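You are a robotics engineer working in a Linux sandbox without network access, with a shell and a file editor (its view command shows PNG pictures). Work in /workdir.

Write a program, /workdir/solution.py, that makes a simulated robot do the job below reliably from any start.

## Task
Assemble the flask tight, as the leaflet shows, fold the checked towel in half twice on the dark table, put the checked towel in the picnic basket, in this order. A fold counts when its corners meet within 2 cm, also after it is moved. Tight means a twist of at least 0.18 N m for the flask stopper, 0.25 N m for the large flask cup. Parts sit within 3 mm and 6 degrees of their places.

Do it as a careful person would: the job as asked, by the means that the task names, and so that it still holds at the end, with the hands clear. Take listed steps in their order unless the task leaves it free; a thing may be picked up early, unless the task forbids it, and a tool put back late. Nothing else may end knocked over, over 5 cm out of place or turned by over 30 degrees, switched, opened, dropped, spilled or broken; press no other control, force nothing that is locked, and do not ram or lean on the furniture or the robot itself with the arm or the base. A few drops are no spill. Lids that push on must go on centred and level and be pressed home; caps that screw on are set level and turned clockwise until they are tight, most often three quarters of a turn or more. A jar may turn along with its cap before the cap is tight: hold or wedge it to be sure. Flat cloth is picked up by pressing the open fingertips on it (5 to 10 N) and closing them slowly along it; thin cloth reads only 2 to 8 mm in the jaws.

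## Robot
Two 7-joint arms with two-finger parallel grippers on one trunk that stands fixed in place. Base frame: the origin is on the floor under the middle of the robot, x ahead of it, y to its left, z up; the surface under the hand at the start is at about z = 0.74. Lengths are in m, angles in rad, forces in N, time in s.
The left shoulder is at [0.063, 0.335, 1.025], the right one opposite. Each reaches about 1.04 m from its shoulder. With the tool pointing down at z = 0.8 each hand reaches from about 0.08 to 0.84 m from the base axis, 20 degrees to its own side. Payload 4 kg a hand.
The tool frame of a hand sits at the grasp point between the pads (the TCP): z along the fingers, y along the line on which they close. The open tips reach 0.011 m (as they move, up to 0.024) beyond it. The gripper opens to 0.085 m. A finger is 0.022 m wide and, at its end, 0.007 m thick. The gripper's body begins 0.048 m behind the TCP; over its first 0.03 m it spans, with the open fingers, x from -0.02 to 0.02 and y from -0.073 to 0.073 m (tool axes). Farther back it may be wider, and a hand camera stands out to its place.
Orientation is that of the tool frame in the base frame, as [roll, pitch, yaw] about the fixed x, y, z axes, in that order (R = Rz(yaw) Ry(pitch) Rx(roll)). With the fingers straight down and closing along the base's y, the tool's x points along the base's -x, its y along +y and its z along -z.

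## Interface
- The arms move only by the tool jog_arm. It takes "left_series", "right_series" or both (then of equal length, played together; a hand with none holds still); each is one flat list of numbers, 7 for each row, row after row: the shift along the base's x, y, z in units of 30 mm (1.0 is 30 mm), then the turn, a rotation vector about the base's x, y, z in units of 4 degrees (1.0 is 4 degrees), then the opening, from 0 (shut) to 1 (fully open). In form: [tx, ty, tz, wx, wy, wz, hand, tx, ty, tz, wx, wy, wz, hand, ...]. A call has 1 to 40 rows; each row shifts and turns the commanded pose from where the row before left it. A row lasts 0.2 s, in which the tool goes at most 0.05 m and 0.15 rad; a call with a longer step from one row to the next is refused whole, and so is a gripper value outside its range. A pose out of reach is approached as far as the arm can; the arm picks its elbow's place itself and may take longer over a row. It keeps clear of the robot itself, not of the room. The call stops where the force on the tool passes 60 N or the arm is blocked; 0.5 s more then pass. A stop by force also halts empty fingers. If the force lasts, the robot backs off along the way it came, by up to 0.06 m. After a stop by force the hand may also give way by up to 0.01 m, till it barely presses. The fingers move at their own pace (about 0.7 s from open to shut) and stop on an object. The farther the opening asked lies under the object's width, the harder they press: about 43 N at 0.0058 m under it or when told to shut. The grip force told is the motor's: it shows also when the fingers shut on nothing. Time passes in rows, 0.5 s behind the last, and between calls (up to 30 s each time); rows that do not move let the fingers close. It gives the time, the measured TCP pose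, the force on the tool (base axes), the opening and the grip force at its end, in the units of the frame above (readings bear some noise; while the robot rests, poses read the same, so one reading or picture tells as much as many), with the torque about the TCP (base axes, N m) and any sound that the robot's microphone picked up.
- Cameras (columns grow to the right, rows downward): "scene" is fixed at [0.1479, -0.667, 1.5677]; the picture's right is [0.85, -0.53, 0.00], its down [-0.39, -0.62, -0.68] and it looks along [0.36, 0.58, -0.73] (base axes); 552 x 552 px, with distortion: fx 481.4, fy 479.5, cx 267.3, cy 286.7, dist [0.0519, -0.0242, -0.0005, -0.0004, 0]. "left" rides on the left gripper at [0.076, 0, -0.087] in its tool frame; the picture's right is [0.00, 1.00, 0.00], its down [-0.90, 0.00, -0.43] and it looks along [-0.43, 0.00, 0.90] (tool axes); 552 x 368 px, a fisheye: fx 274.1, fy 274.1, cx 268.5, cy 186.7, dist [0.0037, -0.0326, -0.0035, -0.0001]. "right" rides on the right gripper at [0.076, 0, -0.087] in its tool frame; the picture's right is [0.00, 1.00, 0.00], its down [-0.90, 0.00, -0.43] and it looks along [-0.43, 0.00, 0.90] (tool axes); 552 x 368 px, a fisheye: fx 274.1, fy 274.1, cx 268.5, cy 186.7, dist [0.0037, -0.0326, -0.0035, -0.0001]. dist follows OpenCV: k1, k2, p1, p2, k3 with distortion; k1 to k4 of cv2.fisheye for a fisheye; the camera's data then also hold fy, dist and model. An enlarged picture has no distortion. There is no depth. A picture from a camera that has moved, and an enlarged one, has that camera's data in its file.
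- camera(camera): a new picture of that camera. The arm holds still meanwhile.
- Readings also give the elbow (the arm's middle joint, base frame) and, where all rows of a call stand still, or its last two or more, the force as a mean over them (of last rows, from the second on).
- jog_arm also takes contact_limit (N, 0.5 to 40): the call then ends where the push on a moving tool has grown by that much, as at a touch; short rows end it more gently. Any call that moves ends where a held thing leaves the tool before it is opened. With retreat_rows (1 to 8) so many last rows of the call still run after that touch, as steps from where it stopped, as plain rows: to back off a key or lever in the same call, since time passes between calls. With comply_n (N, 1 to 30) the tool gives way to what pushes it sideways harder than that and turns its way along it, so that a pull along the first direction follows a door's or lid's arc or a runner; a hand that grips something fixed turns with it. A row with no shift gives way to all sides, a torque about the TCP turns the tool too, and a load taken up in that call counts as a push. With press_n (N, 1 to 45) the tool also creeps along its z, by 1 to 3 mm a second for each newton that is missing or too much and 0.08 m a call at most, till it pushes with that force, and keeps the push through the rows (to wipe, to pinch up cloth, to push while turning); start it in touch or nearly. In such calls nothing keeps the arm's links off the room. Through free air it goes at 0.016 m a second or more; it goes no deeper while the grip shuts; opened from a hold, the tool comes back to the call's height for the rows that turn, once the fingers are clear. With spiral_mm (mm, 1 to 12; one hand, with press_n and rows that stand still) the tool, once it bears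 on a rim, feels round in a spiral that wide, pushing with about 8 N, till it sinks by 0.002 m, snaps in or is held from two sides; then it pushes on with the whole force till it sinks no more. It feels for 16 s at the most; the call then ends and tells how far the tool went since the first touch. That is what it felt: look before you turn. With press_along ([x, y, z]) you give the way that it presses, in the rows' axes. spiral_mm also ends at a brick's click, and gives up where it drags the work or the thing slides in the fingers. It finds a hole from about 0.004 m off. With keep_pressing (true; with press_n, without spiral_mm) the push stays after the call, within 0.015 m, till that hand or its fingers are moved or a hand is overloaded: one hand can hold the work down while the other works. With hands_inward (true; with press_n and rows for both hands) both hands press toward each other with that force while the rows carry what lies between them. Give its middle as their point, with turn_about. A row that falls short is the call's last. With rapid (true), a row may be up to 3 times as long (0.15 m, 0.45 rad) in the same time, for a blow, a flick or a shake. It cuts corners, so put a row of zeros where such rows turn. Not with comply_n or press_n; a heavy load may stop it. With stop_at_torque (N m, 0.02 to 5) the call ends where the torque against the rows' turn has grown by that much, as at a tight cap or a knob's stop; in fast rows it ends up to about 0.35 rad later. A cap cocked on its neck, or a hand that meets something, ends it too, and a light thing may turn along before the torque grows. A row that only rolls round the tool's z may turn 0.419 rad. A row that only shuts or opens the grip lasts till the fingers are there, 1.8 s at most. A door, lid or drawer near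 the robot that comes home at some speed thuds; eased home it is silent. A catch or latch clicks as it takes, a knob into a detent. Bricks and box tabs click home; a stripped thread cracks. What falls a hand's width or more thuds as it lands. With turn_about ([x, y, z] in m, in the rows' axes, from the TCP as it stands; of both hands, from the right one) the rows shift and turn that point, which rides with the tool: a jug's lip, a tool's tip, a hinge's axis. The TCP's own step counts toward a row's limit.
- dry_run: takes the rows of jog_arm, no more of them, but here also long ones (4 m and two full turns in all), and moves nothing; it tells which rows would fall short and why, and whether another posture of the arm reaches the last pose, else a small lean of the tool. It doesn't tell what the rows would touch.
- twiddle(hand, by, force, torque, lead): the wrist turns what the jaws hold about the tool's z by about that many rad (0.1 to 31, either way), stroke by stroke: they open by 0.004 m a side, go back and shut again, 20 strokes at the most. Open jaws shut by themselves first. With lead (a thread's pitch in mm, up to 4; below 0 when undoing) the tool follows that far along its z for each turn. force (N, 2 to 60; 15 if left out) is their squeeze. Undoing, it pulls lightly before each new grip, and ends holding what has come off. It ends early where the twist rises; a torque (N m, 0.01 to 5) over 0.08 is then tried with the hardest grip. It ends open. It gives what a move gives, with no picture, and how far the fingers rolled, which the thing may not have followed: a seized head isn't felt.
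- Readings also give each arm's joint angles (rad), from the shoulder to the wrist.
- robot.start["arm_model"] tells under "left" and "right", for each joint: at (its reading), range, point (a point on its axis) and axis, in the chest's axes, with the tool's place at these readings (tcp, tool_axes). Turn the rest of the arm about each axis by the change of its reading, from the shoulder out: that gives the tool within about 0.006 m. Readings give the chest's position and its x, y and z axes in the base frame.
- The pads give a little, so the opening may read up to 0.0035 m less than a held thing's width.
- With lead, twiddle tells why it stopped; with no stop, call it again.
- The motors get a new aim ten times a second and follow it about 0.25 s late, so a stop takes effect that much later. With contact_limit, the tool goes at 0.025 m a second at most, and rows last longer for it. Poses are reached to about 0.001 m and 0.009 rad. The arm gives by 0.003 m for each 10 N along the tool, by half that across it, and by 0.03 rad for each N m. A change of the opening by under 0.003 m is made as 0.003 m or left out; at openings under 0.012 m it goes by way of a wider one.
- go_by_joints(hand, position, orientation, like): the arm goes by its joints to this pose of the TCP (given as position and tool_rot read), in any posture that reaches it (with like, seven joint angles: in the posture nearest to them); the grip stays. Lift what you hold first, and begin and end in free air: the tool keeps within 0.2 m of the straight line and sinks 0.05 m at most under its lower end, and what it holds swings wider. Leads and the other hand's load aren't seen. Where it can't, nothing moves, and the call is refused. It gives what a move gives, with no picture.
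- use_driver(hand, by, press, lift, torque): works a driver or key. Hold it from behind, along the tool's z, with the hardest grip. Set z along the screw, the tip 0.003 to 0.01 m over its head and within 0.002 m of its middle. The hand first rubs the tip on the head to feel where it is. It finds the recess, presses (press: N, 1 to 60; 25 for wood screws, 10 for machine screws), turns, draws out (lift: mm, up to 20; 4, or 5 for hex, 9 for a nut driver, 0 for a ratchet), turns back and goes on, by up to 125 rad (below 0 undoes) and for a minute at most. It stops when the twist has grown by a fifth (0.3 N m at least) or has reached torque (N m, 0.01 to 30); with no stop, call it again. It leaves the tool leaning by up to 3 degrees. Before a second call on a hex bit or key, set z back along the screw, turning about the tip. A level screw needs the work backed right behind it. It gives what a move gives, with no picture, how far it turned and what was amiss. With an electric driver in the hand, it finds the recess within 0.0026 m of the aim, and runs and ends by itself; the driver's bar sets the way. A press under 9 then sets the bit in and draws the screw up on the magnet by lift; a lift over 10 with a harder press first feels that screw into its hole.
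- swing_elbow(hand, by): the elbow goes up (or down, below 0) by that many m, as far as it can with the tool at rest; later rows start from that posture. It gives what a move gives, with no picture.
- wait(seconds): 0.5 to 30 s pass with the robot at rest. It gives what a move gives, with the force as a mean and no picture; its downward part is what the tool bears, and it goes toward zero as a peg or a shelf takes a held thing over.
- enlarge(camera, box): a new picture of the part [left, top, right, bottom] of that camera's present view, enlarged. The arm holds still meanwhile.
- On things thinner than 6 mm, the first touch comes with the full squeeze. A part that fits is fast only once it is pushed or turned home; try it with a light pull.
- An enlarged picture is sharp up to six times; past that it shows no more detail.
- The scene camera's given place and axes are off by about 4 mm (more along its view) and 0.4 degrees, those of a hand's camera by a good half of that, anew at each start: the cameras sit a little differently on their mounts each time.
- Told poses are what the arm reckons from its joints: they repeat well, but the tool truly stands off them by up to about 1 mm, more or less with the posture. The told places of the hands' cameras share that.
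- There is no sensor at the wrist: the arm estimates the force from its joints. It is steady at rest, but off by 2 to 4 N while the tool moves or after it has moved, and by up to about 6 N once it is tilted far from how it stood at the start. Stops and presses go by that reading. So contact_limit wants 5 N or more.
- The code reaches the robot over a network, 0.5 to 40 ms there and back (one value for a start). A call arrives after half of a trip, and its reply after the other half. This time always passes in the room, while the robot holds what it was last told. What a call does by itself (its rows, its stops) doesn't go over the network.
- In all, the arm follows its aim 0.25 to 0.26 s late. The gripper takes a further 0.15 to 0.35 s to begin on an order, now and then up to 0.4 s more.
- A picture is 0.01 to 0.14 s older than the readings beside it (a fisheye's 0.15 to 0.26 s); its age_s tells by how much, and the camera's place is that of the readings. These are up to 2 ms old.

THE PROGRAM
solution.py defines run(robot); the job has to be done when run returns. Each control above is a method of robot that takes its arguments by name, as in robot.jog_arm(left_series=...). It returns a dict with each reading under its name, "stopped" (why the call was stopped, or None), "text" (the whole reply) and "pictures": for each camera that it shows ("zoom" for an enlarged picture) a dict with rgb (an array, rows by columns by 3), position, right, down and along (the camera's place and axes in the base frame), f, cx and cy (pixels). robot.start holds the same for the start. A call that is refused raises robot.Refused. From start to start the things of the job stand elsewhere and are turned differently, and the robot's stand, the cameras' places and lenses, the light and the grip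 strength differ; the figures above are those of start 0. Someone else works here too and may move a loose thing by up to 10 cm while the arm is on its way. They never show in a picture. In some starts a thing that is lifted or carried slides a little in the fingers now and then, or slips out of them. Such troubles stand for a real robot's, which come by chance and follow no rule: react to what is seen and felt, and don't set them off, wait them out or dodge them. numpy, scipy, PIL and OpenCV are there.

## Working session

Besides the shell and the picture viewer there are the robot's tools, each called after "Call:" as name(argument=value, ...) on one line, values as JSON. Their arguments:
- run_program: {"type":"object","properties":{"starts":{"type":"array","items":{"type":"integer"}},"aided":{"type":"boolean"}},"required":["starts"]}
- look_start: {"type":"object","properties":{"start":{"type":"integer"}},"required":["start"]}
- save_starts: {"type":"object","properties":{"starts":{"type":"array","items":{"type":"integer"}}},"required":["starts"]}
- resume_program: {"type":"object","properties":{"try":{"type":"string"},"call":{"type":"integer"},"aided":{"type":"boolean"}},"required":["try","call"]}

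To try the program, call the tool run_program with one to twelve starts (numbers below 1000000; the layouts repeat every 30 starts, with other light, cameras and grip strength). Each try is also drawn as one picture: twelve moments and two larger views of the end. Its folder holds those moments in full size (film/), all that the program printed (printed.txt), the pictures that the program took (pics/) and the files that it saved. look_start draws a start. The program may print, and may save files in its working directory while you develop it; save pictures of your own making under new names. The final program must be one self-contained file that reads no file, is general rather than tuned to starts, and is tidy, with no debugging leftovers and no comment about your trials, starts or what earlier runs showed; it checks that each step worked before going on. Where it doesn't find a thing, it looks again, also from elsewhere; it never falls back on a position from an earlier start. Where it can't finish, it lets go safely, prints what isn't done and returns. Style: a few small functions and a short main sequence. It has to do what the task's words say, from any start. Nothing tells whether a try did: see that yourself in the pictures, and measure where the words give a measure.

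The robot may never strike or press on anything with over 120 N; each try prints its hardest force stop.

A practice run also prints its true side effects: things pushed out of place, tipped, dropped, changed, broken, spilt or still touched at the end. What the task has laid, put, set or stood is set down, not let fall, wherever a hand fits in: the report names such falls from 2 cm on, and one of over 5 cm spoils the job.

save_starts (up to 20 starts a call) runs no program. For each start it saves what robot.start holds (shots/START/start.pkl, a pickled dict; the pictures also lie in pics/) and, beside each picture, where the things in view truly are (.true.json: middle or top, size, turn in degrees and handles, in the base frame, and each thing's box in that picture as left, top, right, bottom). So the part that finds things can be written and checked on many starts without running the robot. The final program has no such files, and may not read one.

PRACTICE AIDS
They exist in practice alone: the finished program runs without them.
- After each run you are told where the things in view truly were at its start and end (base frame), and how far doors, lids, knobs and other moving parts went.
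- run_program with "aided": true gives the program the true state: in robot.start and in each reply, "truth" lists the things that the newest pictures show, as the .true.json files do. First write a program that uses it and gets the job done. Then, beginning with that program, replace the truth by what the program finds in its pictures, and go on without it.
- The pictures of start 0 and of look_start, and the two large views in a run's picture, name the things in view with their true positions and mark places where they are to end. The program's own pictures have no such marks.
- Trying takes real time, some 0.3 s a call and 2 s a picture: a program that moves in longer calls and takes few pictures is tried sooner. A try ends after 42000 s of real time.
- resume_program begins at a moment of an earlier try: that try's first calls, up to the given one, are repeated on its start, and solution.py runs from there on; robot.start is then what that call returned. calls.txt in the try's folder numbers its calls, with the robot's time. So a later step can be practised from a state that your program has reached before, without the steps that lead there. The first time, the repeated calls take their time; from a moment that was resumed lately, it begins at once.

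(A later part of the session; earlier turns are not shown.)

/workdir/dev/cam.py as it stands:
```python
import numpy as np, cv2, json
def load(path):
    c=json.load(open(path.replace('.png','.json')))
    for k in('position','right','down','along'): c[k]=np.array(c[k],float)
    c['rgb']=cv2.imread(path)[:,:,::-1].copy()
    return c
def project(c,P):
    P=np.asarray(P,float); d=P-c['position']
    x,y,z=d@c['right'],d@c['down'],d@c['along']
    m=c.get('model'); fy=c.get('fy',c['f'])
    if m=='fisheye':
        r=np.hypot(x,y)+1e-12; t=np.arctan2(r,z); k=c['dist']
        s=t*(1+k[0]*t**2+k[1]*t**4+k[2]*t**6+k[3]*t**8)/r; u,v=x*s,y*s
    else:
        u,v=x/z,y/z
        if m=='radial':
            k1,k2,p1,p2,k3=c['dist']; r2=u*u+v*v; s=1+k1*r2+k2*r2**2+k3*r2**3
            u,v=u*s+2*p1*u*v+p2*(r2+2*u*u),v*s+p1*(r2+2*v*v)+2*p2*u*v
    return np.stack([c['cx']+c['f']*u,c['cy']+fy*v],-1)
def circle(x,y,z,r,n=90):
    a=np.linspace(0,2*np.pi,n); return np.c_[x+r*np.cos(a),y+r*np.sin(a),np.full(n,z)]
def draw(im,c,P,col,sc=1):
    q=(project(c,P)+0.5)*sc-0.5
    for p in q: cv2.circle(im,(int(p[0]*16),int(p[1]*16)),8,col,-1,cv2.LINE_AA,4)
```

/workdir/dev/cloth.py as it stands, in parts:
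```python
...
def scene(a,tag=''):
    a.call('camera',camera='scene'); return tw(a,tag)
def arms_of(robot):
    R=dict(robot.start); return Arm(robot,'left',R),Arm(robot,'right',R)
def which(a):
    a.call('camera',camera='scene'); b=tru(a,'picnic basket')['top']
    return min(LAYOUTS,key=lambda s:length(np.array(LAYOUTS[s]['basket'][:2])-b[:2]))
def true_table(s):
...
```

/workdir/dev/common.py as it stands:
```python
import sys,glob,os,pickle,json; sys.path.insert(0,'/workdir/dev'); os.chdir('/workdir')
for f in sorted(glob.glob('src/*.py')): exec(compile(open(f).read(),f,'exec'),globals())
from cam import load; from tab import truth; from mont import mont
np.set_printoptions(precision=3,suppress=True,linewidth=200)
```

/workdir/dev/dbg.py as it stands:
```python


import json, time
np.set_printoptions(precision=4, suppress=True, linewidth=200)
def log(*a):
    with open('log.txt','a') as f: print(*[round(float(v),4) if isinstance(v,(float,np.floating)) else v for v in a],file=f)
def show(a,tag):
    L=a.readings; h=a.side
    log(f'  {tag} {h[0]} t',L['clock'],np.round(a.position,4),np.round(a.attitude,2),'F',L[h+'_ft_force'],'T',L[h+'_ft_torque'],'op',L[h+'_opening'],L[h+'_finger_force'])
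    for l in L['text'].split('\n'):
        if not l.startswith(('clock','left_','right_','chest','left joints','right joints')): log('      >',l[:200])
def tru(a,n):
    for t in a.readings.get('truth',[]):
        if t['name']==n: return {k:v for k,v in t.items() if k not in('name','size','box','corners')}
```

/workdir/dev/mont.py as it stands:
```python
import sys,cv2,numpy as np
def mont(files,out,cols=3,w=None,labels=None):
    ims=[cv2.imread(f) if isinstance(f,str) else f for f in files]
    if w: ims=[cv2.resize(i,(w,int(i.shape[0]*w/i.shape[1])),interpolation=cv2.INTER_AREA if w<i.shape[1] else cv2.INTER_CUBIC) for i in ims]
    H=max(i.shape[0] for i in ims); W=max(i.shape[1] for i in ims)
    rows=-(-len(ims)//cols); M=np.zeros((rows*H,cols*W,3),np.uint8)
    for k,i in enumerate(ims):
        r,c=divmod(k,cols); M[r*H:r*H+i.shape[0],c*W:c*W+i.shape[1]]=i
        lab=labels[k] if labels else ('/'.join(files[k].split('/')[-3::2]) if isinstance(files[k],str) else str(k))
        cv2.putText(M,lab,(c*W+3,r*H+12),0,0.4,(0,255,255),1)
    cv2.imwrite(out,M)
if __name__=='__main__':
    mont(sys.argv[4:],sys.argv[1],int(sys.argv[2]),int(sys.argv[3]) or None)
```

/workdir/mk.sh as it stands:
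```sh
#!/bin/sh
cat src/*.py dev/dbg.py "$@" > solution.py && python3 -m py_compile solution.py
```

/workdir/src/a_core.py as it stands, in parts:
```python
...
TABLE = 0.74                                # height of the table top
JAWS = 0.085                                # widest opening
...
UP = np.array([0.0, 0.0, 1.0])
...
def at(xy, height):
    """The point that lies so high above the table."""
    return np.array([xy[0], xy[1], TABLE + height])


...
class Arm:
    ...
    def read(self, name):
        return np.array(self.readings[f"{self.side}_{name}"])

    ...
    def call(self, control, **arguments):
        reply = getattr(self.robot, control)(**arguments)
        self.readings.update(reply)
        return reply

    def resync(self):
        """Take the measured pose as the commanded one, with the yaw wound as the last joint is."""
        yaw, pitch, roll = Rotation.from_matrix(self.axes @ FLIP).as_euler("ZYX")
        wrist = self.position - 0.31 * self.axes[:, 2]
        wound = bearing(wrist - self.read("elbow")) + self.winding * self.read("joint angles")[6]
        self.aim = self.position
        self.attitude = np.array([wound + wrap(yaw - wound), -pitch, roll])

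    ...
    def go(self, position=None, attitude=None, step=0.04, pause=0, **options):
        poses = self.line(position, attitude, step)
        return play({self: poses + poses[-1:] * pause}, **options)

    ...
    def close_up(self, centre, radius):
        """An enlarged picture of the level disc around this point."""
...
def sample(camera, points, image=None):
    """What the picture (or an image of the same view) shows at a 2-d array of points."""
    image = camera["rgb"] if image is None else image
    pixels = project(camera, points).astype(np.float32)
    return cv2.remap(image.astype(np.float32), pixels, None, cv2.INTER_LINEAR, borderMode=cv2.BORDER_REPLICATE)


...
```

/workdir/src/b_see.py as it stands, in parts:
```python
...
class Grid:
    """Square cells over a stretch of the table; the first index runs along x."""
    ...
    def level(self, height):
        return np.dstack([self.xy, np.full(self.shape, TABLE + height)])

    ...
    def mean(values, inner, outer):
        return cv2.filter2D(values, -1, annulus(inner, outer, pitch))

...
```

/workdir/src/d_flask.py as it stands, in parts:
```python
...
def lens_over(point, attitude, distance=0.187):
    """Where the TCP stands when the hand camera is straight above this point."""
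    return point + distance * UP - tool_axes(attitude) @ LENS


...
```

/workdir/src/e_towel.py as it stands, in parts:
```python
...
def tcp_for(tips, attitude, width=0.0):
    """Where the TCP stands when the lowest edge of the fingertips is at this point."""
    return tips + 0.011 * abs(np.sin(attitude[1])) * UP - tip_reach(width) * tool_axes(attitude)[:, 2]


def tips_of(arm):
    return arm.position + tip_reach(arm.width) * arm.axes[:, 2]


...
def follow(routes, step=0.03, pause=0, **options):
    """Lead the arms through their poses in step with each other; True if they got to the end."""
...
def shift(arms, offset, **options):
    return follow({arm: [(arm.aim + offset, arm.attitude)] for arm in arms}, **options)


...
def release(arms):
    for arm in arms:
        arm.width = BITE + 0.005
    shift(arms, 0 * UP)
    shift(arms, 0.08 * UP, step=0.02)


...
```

```bash
cd /workdir; for s in 2 5 10 13 29; do echo == $s; sed -n '/prelude done/,$p' runs/022_start$s/log.txt | cut -c1-150 | grep -v '^      >' | grep -v 'taut\|laid\|^hang'; done; python3 - <<'E'
import sys,glob; sys.path.insert(0,'dev')
from mont import mont
import numpy as np
ims=[];lab=[]
for s in (2,5,10,13,29):
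    fs=sorted(glob.glob(f'runs/022_start{s}/sight*.png'))[1:]
    ims+=fs+[np.zeros((230,535,3),np.uint8)]*(4-len(fs)); lab+=[f'{s}:{k+1}' for k in range(4)]
mont(ims,'pics/m.png',4,480,lab)
E
```

```text
== 2
prelude done 170.1 169 {'leaf infuser': array([0.707, 0.432]), 'tea flask': array([0.74, 0.37]), 'large flask cup': array([0.759, 0.29 ]), 'shoulder r
sight 0 t 173.7 real 173 corners [[534, -98, 1], [655, -196, 32], [568, -145, 58], [458, -41, 1]] open 0.23 top 0.809 {}
sides [np.float64(0.15876397576276555), np.float64(0.10414413089560072), np.float64(0.1617559890699568), np.float64(0.09500000000000001)]
free []
grasp [] [array([ 0.446, -0.084]), array([ 0.624, -0.176])]
  pinched l t 185.7 [ 0.4448 -0.0878  0.7669] [ 0.8   0.09 -0.01] F [-0.5, 1.2, 7.2] T [-0.24, 0.06, -0.09] op 0.0033 28.1
  pinched r t 185.7 [ 0.6234 -0.1775  0.7672] [0.8 0.1 0. ] F [-1.2, -1.1, 6.9] T [-0.17, 0.09, -0.07] op 0.0072 6.5
lay 0.333 [np.float64(0.0)]
sight 1 t 207.7 real 392 corners [[383, 23, 1], [637, -189, 19], [451, 26, 2], [568, 152, 1]] open 0.42 top 0.773 {}
sides [np.float64(0.3313366867704209), np.float64(0.28479817415145064), np.float64(0.1719476664569775), np.float64(0.22553491969094272)]
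free [0]
grasp [] [array([0.4099, 0.0256]), array([ 0.628, -0.142])]
  pinched l t 215.8 [0.4115 0.0215 0.766 ] [ 0.8   0.09 -0.01] F [4.5, -2.6, 6.7] T [-0.28, 0.25, -0.05] op 0.0024 27.9
  pinched r t 215.8 [ 0.6257 -0.1442  0.7687] [ 0.8   0.21 -0.01] F [-3.2, 0.3, 7.0] T [0.01, -0.2, -0.19] op 0.0036 27.4
lay 0.2622 [np.float64(2.8), np.float64(2.6), np.float64(1.9), np.float64(inf)]
sight 2 t 239.8 real 568 corners [[344, -217, 1], [612, -178, 1], [497, 25, 2], [373, 97, 6]] open 0.62 top 0.77 {}
sides [np.float64(0.2708228203087768), np.float64(0.2333130943603466), np.float64(0.14344336861632886), np.float64(0.3153759661102919)]
free [0, 3]
grasp [(3, 0)] [array([0.3876, 0.0743]), array([ 0.3609, -0.196 ])]
  pinched l t 252.7 [0.3867 0.0722 0.7664] [-0.1   0.11 -0.  ] F [-0.4, -3.3, 6.8] T [-0.09, 0.29, -0.05] op 0.0048 3.8
  pinched r t 252.7 [ 0.3593 -0.1914  0.7662] [-0.1   0.11  0.01] F [-0.6, 5.0, 7.6] T [0.22, -0.09, -0.02] op 0.0024 27.8
lay 0.253 [np.float64(inf), np.float64(1.9), np.float64(2.3), np.float64(inf)]
sight 3 t 274.5 real 753 corners [[347, 215, 1], [344, -207, 14], [658, -203, 12], [634, 219, 4]] open 0.97 top 0.754 {}
sides [np.float64(0.42221084780000623), np.float64(0.3140318455188901), np.float64(0.4227576137694034), np.float64(0.2870435507026765)]
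== 5
prelude done 155.9 153 {'cork sleeve': array([0.585, 0.504]), 'stopper seal': array([0.422, 0.514]), 'tea flask': array([0.718, 0.497]), 'large flask 
sight 0 t 159.4 real 157 corners [[465, -30, 1], [571, -124, 9], [481, -83, 51], [399, 47, 1]] open 0.25 top 0.805 {}
sides [np.float64(0.14190137420053403), np.float64(0.10744766167767449), np.float64(0.1616292052817188), np.float64(0.10141498903022177)]
free []
grasp [] [array([ 0.494, -0.009]), array([ 0.414, -0.127])]
  pinched l t 175.5 [ 0.4926 -0.0073  0.7689] [-0.6  0.1  0. ] F [-0.7, 2.8, 6.3] T [-0.23, -0.09, -0.31] op 0.0048 3.1
  pinched r t 175.5 [ 0.4121 -0.126   0.767 ] [-0.6  0.1  0. ] F [-0.1, 0.4, 6.3] T [-0.15, -0.07, 0.14] op 0.0065 3.4
missed
sight 1 t 181.8 real 283 corners [[463, -30, 1], [572, -125, 9], [457, -72, 39], [396, 59, 1]] open 0.26 top 0.799 {}
sides [np.float64(0.144810220633766), np.float64(0.1301307035253402), np.float64(0.14941887430977388), np.float64(0.11140017953306898)]
free [3]
grasp [] [array([0.4016, 0.0326]), array([ 0.55 , -0.113])]
  pinched l t 193.7 [0.4009 0.0298 0.7668] [ 0.79  0.1  -0.  ] F [-2.4, -0.9, 5.9] T [0.26, -0.16, 0.03] op 0.0079 14.1
  pinched r t 193.7 [ 0.55   -0.1146  0.7675] [0.8  0.11 0.  ] F [-0.6, 0.0, 6.8] T [-0.02, -0.11, -0.07] op 0.0079 9.0
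lay 0.4202 [np.float64(0.7)]
sight 2 t 218.8 real 501 corners [[405, 44, 1], [631, -195, 1], [491, 49, 5], [632, 228, 1]] open 0.4 top 0.772 {}
sides [np.float64(0.3289331239021087), np.float64(0.281339652377691), np.float64(0.22789910048089265), np.float64(0.29220711832534124)]
free [0, 1, 3]
grasp [(0, 1), (3, 0)] [array([0.432 , 0.0442]), array([ 0.6194, -0.1706])]
  pinched l t 232.0 [0.4312 0.0415 0.767 ] [ 0.71  0.1  -0.01] F [0.0, -2.6, 7.1] T [-0.01, -0.15, 0.08] op 0.0084 11.9
  pinched r t 232.0 [ 0.6197 -0.1691  0.7679] [0.72 0.   0.  ] F [-0.9, 0.7, 7.3] T [0.01, 0.03, 0.05] op 0.0007 28.8
missed
sight 3 t 239.3 real 600 corners [[403, 43, 1], [649, -199, 1], [493, 53, 4], [632, 220, 1]] open 0.41 top 0.772 {}
sides [np.float64(0.3450797009387831), np.float64(0.2963933197627774), np.float64(0.2172993327187178), np.float64(0.2894304752440558)]
free [1, 3]
grasp [] [array([0.576, 0.189]), array([ 0.6292, -0.1807])]
  pinched l t 251.6 [0.5737 0.1875 0.7671] [ 0.14  0.1  -0.  ] F [-3.8, -2.1, 6.6] T [-0.21, -0.42, 0.03] op 0.006 3.7
  pinched r t 251.6 [ 0.6198 -0.1746  0.7687] [-0.46  0.5   0.  ] F [-1.2, 1.6, 7.5] T [0.04, -0.32, 0.06] op 0.0053 4.7
lay 0.4384 [np.float64(0.3)]
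sight 4 t 272.2 real 813 corners [[408, 153, 1], [659, -144, 1], [450, 36, 18], [672, 260, 1]] open 0.47 top 0.771 {}
== 10
prelude done 126.7 120 {'tea flask': array([0.381, 0.576]), 'cork sleeve': array([0.571, 0.578]), 'leaf infuser': array([0.7  , 0.544]), 'stopper seal
sight 0 t 130.9 real 124 corners [[474, 151, 1], [536, 76, 38], [483, 91, 55], [385, 195, 1]] open 0.24 top 0.81 {}
sides [np.float64(0.10410571550111938), np.float64(0.0576454681653294), np.float64(0.15276125163142648), np.float64(0.09928242543370903)]
free []
grasp [] [array([0.552, 0.138]), array([0.388, 0.03 ])]
  pinched l t 142.2 [0.5513 0.1379 0.7676] [-0.8  0.1  0. ] F [2.2, -1.9, 7.3] T [0.01, 0.54, 0.34] op 0.0048 8.3
  pinched r t 142.2 [0.3879 0.033  0.7658] [-0.8   0.09  0.01] F [0.7, 0.7, 7.2] T [-0.15, 0.13, -0.01] op 0.0 29.2
missed
sight 1 t 149.0 real 207 corners [[490, 179, 1], [540, 84, 30], [458, 96, 46], [382, 196, 1]] open 0.26 top 0.8 {}
sides [np.float64(0.11120251795710384), np.float64(0.0844037913840368), np.float64(0.13342038824707417), np.float64(0.10932977636490435)]
free [3]
grasp [] [array([0.4007, 0.1765]), array([0.556, 0.058])]
  pinched l t 162.1 [0.3984 0.1765 0.7664] [ 0.8   0.09 -0.01] F [-0.3, 1.0, 7.2] T [-0.27, 0.22, 0.17] op 0.0019 37.8
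  pinched r t 162.1 [0.5544 0.0548 0.7689] [ 0.8   0.11 -0.01] F [-0.4, -0.9, 7.1] T [-0.03, 0.26, -0.05] op 0.007 14.9
lay 0.4366 [np.float64(0.8)]
sight 2 t 185.6 real 419 corners [[441, 162, 1], [615, -55, 21], [350, 29, 1], [581, 375, 1]] open 0.55 top 0.769 {}
sides [np.float64(0.2788637660220488), np.float64(0.27871311415145145), np.float64(0.4160252396189443), np.float64(0.25489017242726325)]
free [3]
grasp [] [array([0.586 , 0.3485]), array([ 0.49 , -0.052])]
  pinched l t 197.7 [0.5836 0.3483 0.7671] [-0.24  0.21 -0.  ] F [0.7, 1.0, 7.4] T [-0.6, 0.37, -0.03] op 0.0051 7.1
  pinched r t 197.7 [ 0.4819 -0.0489  0.7673] [-0.23  0.41  0.01] F [-0.1, 2.3, 7.1] T [-0.11, -0.03, 0.07] op 0.0019 38.0
lay 0.4151 [np.float64(0.7)]
sight 3 t 217.2 real 590 corners [[359, 297, 1], [453, -106, 4], [465, -30, 2], [582, 364, 1]] open 0.63 top 0.768 {}
sides [np.float64(0.41382846687969643), np.float64(0.07696752561957543), np.float64(0.4110060826800499), np.float64(0.23284758963751373)]
free [3]
grasp [] [array([0.5857, 0.3373]), array([ 0.478, -0.084])]
  pinched l t 228.3 [0.5833 0.3387 0.7681] [-0.25  0.21  0.01] F [-0.1, 0.7, 7.3] T [-0.15, -0.39, 0.21] op 0.0067 15.8
  pinched r t 228.3 [ 0.4681 -0.0769  0.7673] [-0.45  0.5   0.01] F [0.6, 1.0, 6.2] T [0.03, 0.13, 0.11] op 0.0019 38.2
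lay 0.4768 [np.float64(1.9)]
sight 4 t 247.6 real 775 corners [[394, 259, 1], [593, -99, 1], [549, 17, 3], [569, 385, 1]] open 0.47 top 0.768 {}
== 13
prelude done 170.2 168 {'cork sleeve': array([0.457, 0.668]), 'large flask cup': array([0.656, 0.536]), 'tea flask': array([0.681, 0.61 ]), 'shoulder 
sight 0 t 174.0 real 172 corners [[622, 47, 1], [637, -63, 37], [595, -35, 54], [530, 65, 1]] open 0.27 top 0.811 {}
sides [np.float64(0.11670903992407787), np.float64(0.053263495942343135), np.float64(0.13051436702524363), np.float64(0.0937443331620637)]
free []
grasp [] [array([0.53, 0.1 ]), array([ 0.634, -0.066])]
  pinched l t 185.0 [0.5288 0.0993 0.767 ] [ 0.57  0.1  -0.01] F [0.5, 0.3, 6.8] T [0.11, -0.01, -0.05] op 0.0029 6.1
  pinched r t 185.0 [ 0.634  -0.0675  0.768 ] [ 0.56  0.1  -0.  ] F [-0.1, -0.9, 6.6] T [0.07, -0.23, -0.02] op 0.0031 4.2
lay 0.3626 [np.float64(0.1)]
sight 1 t 206.8 real 369 corners [[452, 114, 2], [658, -78, 30], [418, 64, 1], [658, 347, 3]] open 0.55 top 0.77 {}
sides [np.float64(0.28299116593985757), np.float64(0.2803658324404028), np.float64(0.37107007424474425), np.float64(0.31100803848132286)]
free [0, 3]
grasp [(3, 0)] [array([0.658, 0.32 ]), array([0.4752, 0.1002])]
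  pinched l t 219.5 [0.6534 0.3239 0.7674] [-0.69  0.3   0.01] F [-1.4, -0.9, 8.0] T [-0.12, -0.09, -0.05] op 0.0043 5.7
  pinched r t 219.5 [0.476  0.1015 0.7671] [-0.7   0.1  -0.01] F [-0.8, -1.7, 7.0] T [0.2, -0.21, -0.05] op 0.0019 29.6
lay 0.3088 [np.float64(4.2), np.float64(4.6), np.float64(inf), np.float64(inf)]
sight 2 t 243.6 real 561 corners [[353, 31, -48], [675, 39, 1], [660, 258, 6], [358, 328, -30]] open 0.76 top 0.778 {}
sides [np.float64(0.32580515649694686), np.float64(0.21957003438538691), np.float64(0.3120897306865447), np.float64(0.2975869620799944)]
free []
grasp [] [array([0.396, 0.332]), array([0.656, 0.086])]
  pinched l t 255.8 [0.3949 0.3314 0.766 ] [0.8 0.1 0. ] F [0.8, -0.6, 5.7] T [0.12, 0.02, 0.05] op 0.0017 29.9
  pinched r t 255.8 [0.6536 0.0798 0.7673] [ 0.8   0.31 -0.01] F [-0.4, -1.0, 7.1] T [0.12, -0.42, -0.1] op 0.0041 3.0
lay 0.4089 [np.float64(0.6)]
sight 3 t 278.1 real 749 corners [[401, 123, 6], [608, -174, 5], [448, -5, 1], [664, 290, 4]] open 0.57 top 0.778 {}
sides [np.float64(0.3620207176391981), np.float64(0.23275953256526355), np.float64(0.36563643144522673), np.float64(0.3115477491493078)]
free [0, 3]
grasp [(3, 0)] [array([0.6577, 0.2637]), array([0.4276, 0.1183])]
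  pinched l t 290.9 [0.652  0.2675 0.7666] [-0.8   0.31 -0.  ] F [-3.9, -2.2, 6.8] T [-0.19, 0.21, 0.03] op 0.0065 8.2
  pinched r t 290.9 [0.4282 0.121  0.7665] [-0.8  0.1  0. ] F [1.2, -0.1, 7.7] T [0.44, -0.45, -0.13] op 0.0029 2.9
missed
sight 4 t 297.6 real 814 corners [[400, 136, 6], [608, -175, 1], [448, -4, 1], [668, 292, 2]] open 0.57 top 0.775 {}
== 29
prelude done 172.7 179 {'flask stopper': array([0.653, 0.144]), 'tea flask': array([0.686, 0.289]), 'grip band': array([0.68 , 0.082]), 'shoulder ring
sight 0 t 176.2 real 184 corners [[410, -282, 1], [461, -457, 1], [375, -369, 75], [358, -236, 1]] open 0.26 top 0.815 {}
sides [np.float64(0.1822800043888523), np.float64(0.14358272876638054), np.float64(0.1531469882172026), np.float64(0.06942621983083912)]
free []
grasp [] [array([ 0.324, -0.4  ]), array([ 0.434, -0.44 ])]
  pinched l t 189.0 [ 0.3287 -0.3941  0.7668] [ 1.   -0.4  -0.01] F [0.8, -0.9, 7.0] T [0.24, 0.18, -0.15] op 0.002 5.2
  pinched r t 189.0 [ 0.4414 -0.4343  0.7676] [ 0.81 -0.4  -0.  ] F [0.8, -0.7, 7.4] T [-0.23, 0.02, -0.08] op 0.004 9.9
lay 0.2371 [np.float64(inf), np.float64(1.2), np.float64(1.7), np.float64(inf)]
sight 1 t 223.5 real 429 corners [[275, -174, 6], [289, 189, 2], [492, 124, 2], [576, -131, 1]] open 0.81 top 0.771 {}
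sides [np.float64(0.3632918936612817), np.float64(0.21315252754776332), np.float64(0.2684809117982133), np.float64(0.3040970239906993)]
free [0, 3]
grasp [(3, 0)] [array([ 0.5556, -0.1133]), array([ 0.2868, -0.1497])]
  pinched l t 232.3 [ 0.5507 -0.1087  0.7665] [-0.8  0.3 -0. ] F [-0.9, -3.7, 6.4] T [0.16, 0.25, 0.04] op 0.0013 30.8
  pinched r t 232.3 [ 0.2844 -0.1504  0.7661] [-0.8  0.1 -0. ] F [-2.0, 0.7, 6.6] T [-0.26, -0.56, -0.21] op 0.0008 30.3
lay 0.5216 [np.float64(0.0)]
sight 2 t 255.4 real 567 corners [[222, 218, 1], [235, 317, -216], [178, 204, -115], [494, 287, 1]] open 0.26 top 0.768 {}
sides [np.float64(0.2388702576713978), np.float64(0.16192282112166895), np.float64(0.34670015863855613), np.float64(0.2806153951585693)]
free [0]
grasp [] [array([0.38 , 0.268]), array([0.249 , 0.2188])]
  pinched l t 269.1 [0.3809 0.2665 0.7674] [-0.8 -0.1 -0. ] F [-1.5, -1.1, 6.8] T [-0.07, 0.14, 0.07] op 0.0035 5.1
  pinched r t 269.1 [0.2467 0.2219 0.7675] [-0.8   0.09  0.  ] F [-1.1, -1.6, 6.9] T [0.11, -0.1, -0.12] op 0.0 25.0
missed
sight 3 t 277.6 real 680 corners [[224, 222, 1], [239, 315, -217], [180, 210, -115], [479, 310, 1]] open 0.26 top 0.774 {}
sides [np.float64(0.2374826309438229), np.float64(0.15782902141241326), np.float64(0.33594195927272913), np.float64(0.26975729832573575)]
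free [0]
grasp [] [array([0.402, 0.258]), array([0.251 , 0.2227])]
  pinched l t 290.4 [0.399  0.2605 0.7671] [-0.8  0.1 -0. ] F [-2.8, -2.6, 7.3] T [0.18, 0.13, 0.02] op 0.0045 6.9
  pinched r t 290.4 [0.2525 0.2262 0.7683] [-0.8  0.1  0. ] F [-0.9, 1.2, 7.9] T [-0.25, -0.42, -0.23] op 0.0047 5.0
lay 0.1347 [np.float64(inf), np.float64(0.5), np.float64(3.0), np.float64(1.9)]
sight 4 t 318.7 real 886 corners [[530, -67, 1], [295, -97, 1], [340, 143, 1], [406, 215, 1]] open 0.64 top 0.764 {}
```

View /workdir/pics/m.png

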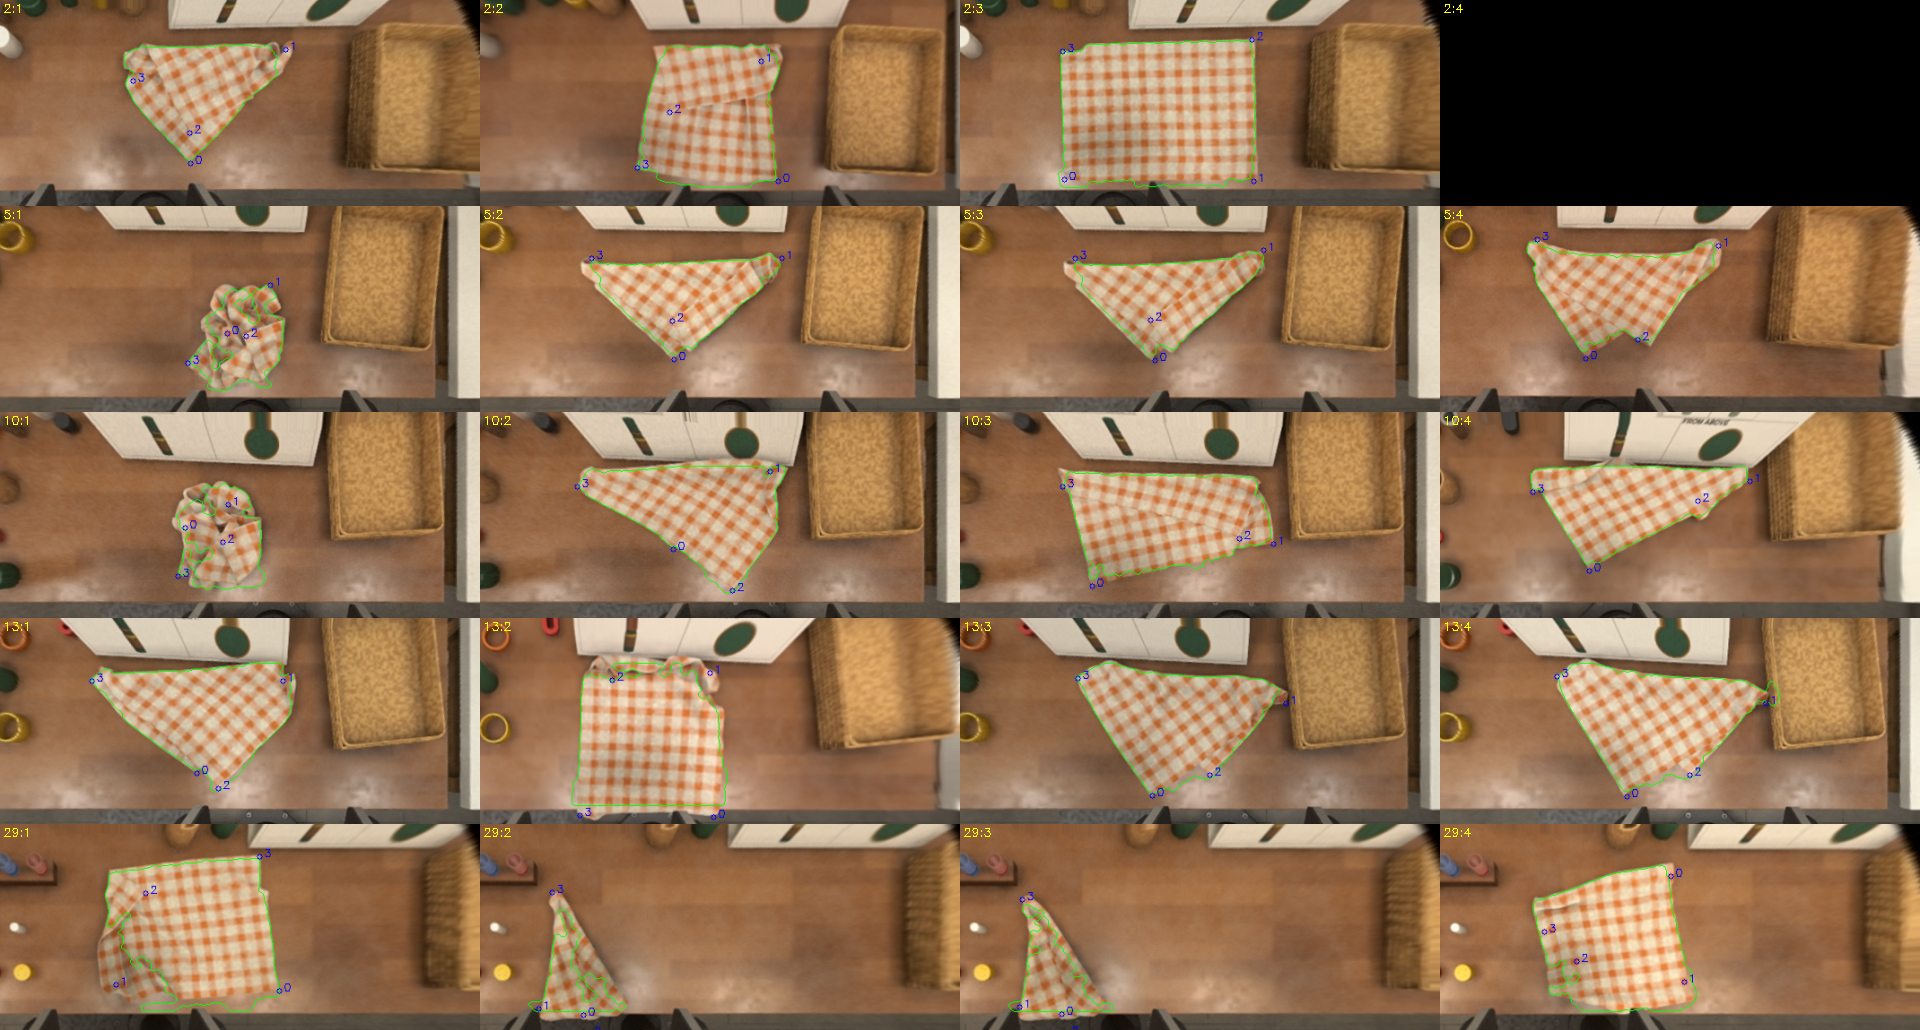

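```bash
cd /workdir && for s in 2 5 13 29; do echo == $s; sed -n '/prelude done/,$p' runs/022_start$s/log.txt | grep 'pinched\|taut\|laid\|missed\|>' | grep -v 'stops so far\|as much as was asked' | awk '{ if ($1==">") print substr($0,1,150); else print $1,$2,$4,$(NF-1),$NF }' | tr '\n' ';' ; echo; done; tail -32 runs/022_start5/calls.txt | cut -c1-170
```

```text
== 2
pinched l 185.7 0.0033 28.1;pinched r 185.7 0.0072 6.5;taut l 194.3 0.0027 28.1;taut r 194.3 0.0036 27.6;laid l 201.3 0.0027 27.4;laid r 201.3 0.0036 27.4;pinched l 215.8 0.0024 27.9;pinched r 215.8 0.0036 27.4;taut l 221.2 0.0024 27.9;taut r 221.2 0.0036 27.9;laid l 231.1 0.0024 28.3;laid r 231.1 0.0036 27.7;pinched l 252.7 0.0048 3.8;pinched r 252.7 0.0024 27.8;taut l 257.4 0.0024 28.3;taut r 257.4 0.0021 28.2;laid l 267.4 0.0024 27.7;laid r 267.4 0.0021 27.8;
== 5
pinched l 175.5 0.0048 3.1;pinched r 175.5 0.0065 3.4;missed   missed missed;pinched l 193.7 0.0079 14.1;pinched r 193.7 0.0079 9.0;taut l 203.7 0.0019 28.4;taut r 203.7 0.0072 6.8;laid l 212.2 0.0019 28.6;laid r 212.2 0.0031 28.4;pinched l 232.0 0.0084 11.9;pinched r 232.0 0.0007 28.8;missed   missed missed;pinched l 251.6 0.006 3.7;pinched r 251.6 0.0053 4.7;taut l 258.9 0.0031 28.9;taut r 258.9 0.0029 28.6;laid l 266.1 0.0031 28.5;laid r 266.1 0.0024 28.4;
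== 13
pinched l 185.0 0.0029 6.1;pinched r 185.0 0.0031 4.2;taut l 194.2 0.0029 6.8;taut r 194.2 0.0019 29.8;laid l 201.3 0.0029 6.0;laid r 201.3 0.0019 29.7;pinched l 219.5 0.0043 5.7;pinched r 219.5 0.0019 29.6;taut l 226.0 0.0024 30.1;taut r 226.0 0.0019 29.6;laid l 236.0 0.0024 30.2;laid r 236.0 0.0019 29.9;pinched l 255.8 0.0017 29.9;pinched r 255.8 0.0041 3.0;taut l 264.2 0.0012 29.8;taut r 264.2 0.0017 29.5;laid l 271.9 0.0012 29.5;laid r 271.9 0.0017 30.1;pinched l 290.9 0.0065 8.2;pinched r 290.9 0.0029 2.9;missed   missed missed;
== 29
pinched l 189.0 0.002 5.2;      > hardest press of base, trunk or arm so far: 53 N;pinched r 189.0 0.004 9.9;      > hardest press of base, trunk or arm so far: 53 N;taut l 205.3 0.0032 7.1;      > hardest press of base, trunk or arm so far: 53 N;taut r 205.3 0.0027 7.0;      > hardest press of base, trunk or arm so far: 53 N;laid l 216.5 0.0025 4.6;      > hardest press of base, trunk or arm so far: 53 N;laid r 216.5 0.0027 6.7;      > hardest press of base, trunk or arm so far: 53 N;pinched l 232.3 0.0013 30.8;      > hardest press of base, trunk or arm so far: 53 N;pinched r 232.3 0.0008 30.3;      > hardest press of base, trunk or arm so far: 53 N;taut l 242.9 0.0008 31.1;      > hardest press of base, trunk or arm so far: 53 N;taut r 242.9 0.0 25.4;      > hardest press of base, trunk or arm so far: 53 N;laid l 249.9 0.0008 31.2;      > hardest press of base, trunk or arm so far: 53 N;laid r 249.9 0.0 25.4;      > hardest press of base, trunk or arm so far: 53 N;pinched l 269.1 0.0035 5.1;      > hardest press of base, trunk or arm so far: 53 N;pinched r 269.1 0.0 25.0;      > hardest press of base, trunk or arm so far: 53 N;missed   missed missed;pinched l 290.4 0.0045 6.9;      > hardest press of base, trunk or arm so far: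 53 N;pinched r 290.4 0.0047 5.0;      > hardest press of base, trunk or arm so far: 53 N;taut l 299.2 0.0015 30.9;      > hardest press of base, trunk or arm so far: 53 N;taut r 299.2 0.0015 30.8;      > hardest press of base, trunk or arm so far: 53 N;laid l 310.1 0.0015 30.8;      > hardest press of base, trunk or arm so far: 53 N;laid r 310.1 0.0015 31.0;      > hardest press of base, trunk or arm so far: 53 N;
109 195.1 s jog_arm
110 198.2 s jog_arm
111 203.7 s jog_arm
112 206.0 s jog_arm
113 206.0 s camera
114 212.2 s jog_arm
115 214.7 s jog_arm
116 216.1 s jog_arm
117 218.8 s jog_arm
118 218.8 s camera
119 218.8 s camera
120 222.1 s jog_arm
121 232.0 s jog_arm
122 233.2 s jog_arm
123 234.5 s jog_arm
124 236.0 s jog_arm
125 239.3 s jog_arm
126 239.3 s camera
127 239.3 s camera
128 242.1 s jog_arm
129 251.6 s jog_arm
130 253.2 s jog_arm
131 256.4 s jog_arm
132 258.9 s jog_arm
133 261.2 s jog_arm
134 261.2 s camera
135 266.1 s jog_arm
136 268.2 s jog_arm
137 269.5 s jog_arm
138 272.2 s jog_arm
139 272.2 s camera
140 272.2 s camera
```

```bash
cd /workdir
cat >> dev/cloth.py <<'E'
def resumed(robot):
    arms=arms_of(robot); s=which(arms[0]); table,zone=true_table(s); return arms,s,table,zone
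def press_rows(arms,widths,force=7):
    rows=[float(v) for w in widths for v in (0,0,0,0,0,0,w/JAWS)]; t=arms[0].readings['clock']
    arms[0].call('jog_arm',**{a.side+'_series':rows for a in arms},press_n=force,press_along=[0,0,-1])
    for a in arms: a.width=widths[-1]; a.resync()
def st(arms,tag): log('   ',tag,arms[0].readings['clock'],*[f"| z {1000*(tips_of(a)[2]-TABLE):.1f} op {1000*a.opening:.1f} F {float(a.read('finger_force')):.0f} fz {a.read('ft_force')[2]:.1f}" for a in arms])
E
cat > dev/x7.py <<'E'
def run(robot):
    arms,s,table,zone=resumed(robot); L,R=arms; c=scene(L)
    for k,a in ((0,L),(3,L),(1,R),(2,R)):
        p=at(c[k,:2]+0.15*(c[:,:2].mean(0)-c[k,:2]),0); att=np.array([0,0.35,0])
        a.go(lens_over(p,att,0.25),att,pause=3); v=a.close_up(p,0.09); pickle.dump((v,c),open(f'corner{k}.pkl','wb'))
    for a in arms: a.go(at((0.45,-0.15*a.winding),0.15),(0,0.1,0))
    trials=[('A',0.03,[0.02,0.01,0,0,0]),('B',0.03,[0,0,0]),('C',0.05,[0.04,0.03,0.02,0.01,0,0,0]),('D',0.02,[0.012,0,0,0]),('E',0.05,[0,0,0]),('F',0.03,[0.025,0.02,0.015,0.01,0.005,0,0,0])]
    for name,bite,ws in trials:
        c=scene(L,name); mid=c[:,:2].mean(0)
        P=[c[0,:2]+[0.022,-0.025],(c[1,:2]+c[2,:2])/2+[0,0.05]]
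        for a in arms: a.width=bite
        follow({a:[(tcp_for(at(p,h),(0,0.1,0),bite),np.array([0,0.1,0])) for h in (0.06,0.006)] for a,p in zip(arms,P)})
        press_rows(arms,[bite]*4); st(arms,'pressed')
        press_rows(arms,ws); st(arms,'closed')
        shift(arms,0.003*UP,pause=2); st(arms,'unloaded')
        shift(arms,0.03*UP,pause=1); st(arms,'lifted')
        if name in 'AC':
            for a in arms: a.call('enlarge',camera=a.side,box=[180,160,360,320])
        shift(arms,-0.028*UP); release(arms)
    scene(L,'end')
E
./mk.sh dev/layouts.py dev/cloth.py dev/x7.py
```

```text
(no output)
```

Call:
resume_program(try="022_start2", call=140, aided=true)

```text
start 2: the program ran to its end; ended at 369 s after 73 calls; force stops 0; side effects: none; picture: runs/023_start2/film.png
truly, at the start (base frame, m): tea flask middle [0.514, 0.281, 0.821], turned 170.0 degrees; cork sleeve middle [0.651, 0.192, 0.77], turned -117.0 degrees; grip band middle [0.392, 0.292, 0.749], turned -10.0 degrees; shoulder ring middle [0.513, 0.378, 0.745], turned 99.0 degrees; leaf infuser middle [0.707, 0.432, 0.765], turned 135.0 degrees; stopper seal middle [0.559, 0.093, 0.746], turned -3.0 degrees; small flask cup middle [0.542, 0.171, 0.764], turned -117.0 degrees; flask stopper middle [0.611, 0.275, 0.751], turned -125.0 degrees; large flask cup middle [0.635, 0.383, 0.771], turned -4.0 degrees; checked towel middle [0.547, -0.132, 0.762], its own corners [[0.534, -0.098, 0.741], [0.655, -0.196, 0.772], [0.568, -0.145, 0.798], [0.458, -0.041, 0.741]], 23% lying open; dark table top [0.58, 0.41, 0.74], turned -90.0 degrees; picnic basket top [0.512, -0.433, 0.745], turned -93.0 degrees; flask leaflet middle [0.757, -0.14, 0.883], turned -89.0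 degrees
truly, at the end (base frame, m): tea flask middle [0.74, 0.37, 0.821], turned -130.0 degrees; cork sleeve middle [0.74, 0.15, 0.77], turned -49.0 degrees; grip band middle [0.759, 0.219, 0.749], turned -113.0 degrees; shoulder ring middle [0.75, 0.49, 0.745], turned 176.0 degrees; leaf infuser middle [0.707, 0.432, 0.765], turned 135.0 degrees; stopper seal middle [0.6, 0.489, 0.746], turned 108.0 degrees; small flask cup middle [0.641, 0.419, 0.764], turned -66.0 degrees; flask stopper middle [0.67, 0.49, 0.752], turned -14.0 degrees; large flask cup middle [0.759, 0.29, 0.771], turned 82.0 degrees; checked towel middle [0.471, -0.019, 0.744], its own corners [[0.313, 0.163, 0.747], [0.354, -0.216, 0.753], [0.609, -0.241, 0.747], [0.604, 0.187, 0.744]], 84% lying open; dark table top [0.58, 0.41, 0.74], turned -90.0 degrees; picnic basket top [0.512, -0.433, 0.745], turned -93.0 degrees; picnic basket middle [0.512, -0.433, 0.767], turned -93.0 degrees; flask leaflet middle [0.757, -0.14, 0.883], turned -89.0 degrees; yellow vented lid middle [0.415, 0.59, 0.75], turned -90.0 degrees
```

```bash
cd /workdir; cut -c1-170 runs/023_start2/log.txt; ls runs/023_start2/pics | grep png | tr '\n' ' '; cat > dev/t11.py <<'E'
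exec(open('dev/common.py').read())
ims=[]
for k in (3,2,0,1):
    v,c=pickle.load(open(f'runs/023_start2/corner{k}.pkl','rb')); p=c[k,:2]+0.15*(c[:,:2].mean(0)-c[k,:2])
    g=Grid(p-0.08,p+0.08,0.0004); im=sample(v,g.level(0.002)).astype(np.uint8)[::-1,::-1,::-1].copy()
    q=np.array(g.shape)-1-(c[k,:2]-g.low)/g.pitch; cv2.circle(im,(int(q[1]),int(q[0])),3,(255,0,0),1); ims.append(im)
z=sorted(glob.glob('runs/023_start2/pics/*zoom*.png'))[-4:]
mont(ims+z,'pics/m.png',4,400)
E
python3 dev/t11.py
```

```text
 t 274.5 real 636 corners [[347, 215, 1], [344, -207, 14], [658, -203, 12], [634, 219, 4]] open 0.97 top 0.754 {}
A t 286.7 real 648 corners [[347, 215, 1], [344, -207, 14], [658, -203, 12], [634, 219, 4]] open 0.97 top 0.754 {}
    pressed 289.9 | z 2.5 op 30.3 F 1 fz 9.9 | z 2.7 op 30.0 F 1 fz 7.2
    closed 293.8 | z 3.1 op 2.4 F 28 fz 6.7 | z 2.6 op 2.1 F 20 fz 6.7
    unloaded 294.9 | z 3.9 op 2.1 F 28 fz 0.0 | z 2.7 op 2.1 F 20 fz 3.0
    lifted 296.0 | z 33.6 op 2.1 F 28 fz -2.2 | z 31.5 op 1.5 F 20 fz -0.9
B t 299.8 real 695 corners [[334, 209, 8], [351, -204, 13], [639, -223, 8], [627, 204, 4]] open 0.91 top 0.759 {}
    pressed 302.4 | z 2.6 op 30.0 F 0 fz 5.6 | z 2.7 op 30.0 F 0 fz 8.0
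    closed 308.3 | z 3.0 op 2.4 F 12 fz 5.8 | z 6.1 op 2.4 F 27 fz 6.9
    unloaded 309.4 | z 3.5 op 2.1 F 10 fz 0.6 | z 7.3 op 2.1 F 28 fz 5.1
    lifted 310.5 | z 33.9 op 2.1 F 11 fz -0.8 | z 35.4 op 2.1 F 28 fz -0.7
C t 313.8 real 756 corners [[327, 202, 10], [358, -207, 13], [622, -233, 8], [625, 191, 4]] open 0.87 top 0.769 {}
    pressed 316.5 | z 1.9 op 50.4 F 1 fz 7.1 | z 2.2 op 50.4 F 1 fz 7.4
    closed 320.0 | z 2.2 op 2.7 F 22 fz 7.0 | z 2.6 op 3.3 F 21 fz 7.5
    unloaded 321.1 | z 2.4 op 2.7 F 21 fz 1.7 | z 3.2 op 2.7 F 22 fz 0.8
    lifted 322.2 | z 31.8 op 2.7 F 21 fz -1.8 | z 32.4 op 2.7 F 22 fz 0.0
D t 325.6 real 809 corners [[325, 190, 11], [372, -222, 13], [618, -238, 5], [611, 185, 4]] open 0.83 top 0.768 {}
    pressed 328.0 | z 2.6 op 20.1 F 0 fz 6.2 | z 3.3 op 20.1 F 0 fz 7.9
    closed 334.3 | z 2.6 op 1.2 F 0 fz 8.7 | z 3.9 op 2.1 F 3 fz 6.9
    unloaded 335.4 | z 2.9 op 1.2 F 0 fz 0.3 | z 4.1 op 1.2 F 0 fz 1.8
    lifted 336.2 | z 33.3 op 0.9 F 0 fz -1.9 | z 33.2 op 0.0 F 23 fz -0.1
E t 339.5 real 856 corners [[326, 192, 2], [369, -220, 13], [606, -237, 5], [612, 188, 4]] open 0.84 top 0.771 {}
    pressed 341.9 | z 2.2 op 50.7 F 1 fz 6.4 | z 2.3 op 50.4 F 2 fz 6.5
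    closed 347.8 | z 2.8 op 2.7 F 28 fz 7.0 | z 2.6 op 4.5 F 6 fz 6.2
    unloaded 348.9 | z 3.1 op 2.7 F 28 fz 1.7 | z 2.7 op 3.9 F 6 fz 2.3
    lifted 350.0 | z 32.7 op 2.7 F 28 fz -2.1 | z 30.8 op 3.9 F 5 fz 0.2
F t 353.3 real 917 corners [[326, 183, 1], [355, -222, 13], [599, -243, 7], [598, 179, 4]] open 0.81 top 0.771 {}
    pressed 356.0 | z 2.6 op 30.0 F 1 fz 7.9 | z 2.7 op 30.3 F 0 fz 7.1
    closed 363.3 | z 2.4 op 2.7 F 28 fz 7.1 | z 2.7 op 2.7 F 28 fz 7.7
    unloaded 364.4 | z 3.0 op 2.4 F 28 fz 0.7 | z 2.7 op 2.7 F 28 fz 1.0
    lifted 365.5 | z 32.9 op 2.4 F 28 fz -1.2 | z 32.4 op 2.7 F 28 fz -0.6
end t 368.9 real 997 corners [[313, 163, 7], [354, -216, 13], [609, -241, 7], [604, 187, 4]] open 0.84 top 0.771 {}
170_right.png 171_left.png 172_right.png 173_scene.png 174_scene.png 176_zoom.png 178_zoom.png 180_zoom.png 182_zoom.png 185_scene.png 191_zoom.png 192_zoom.png 196_scene.png 205_scene.png 211_zoom.png 212_zoom.png 216_scene.png 225_scene.png 234_scene.png 243_scene.png 
```

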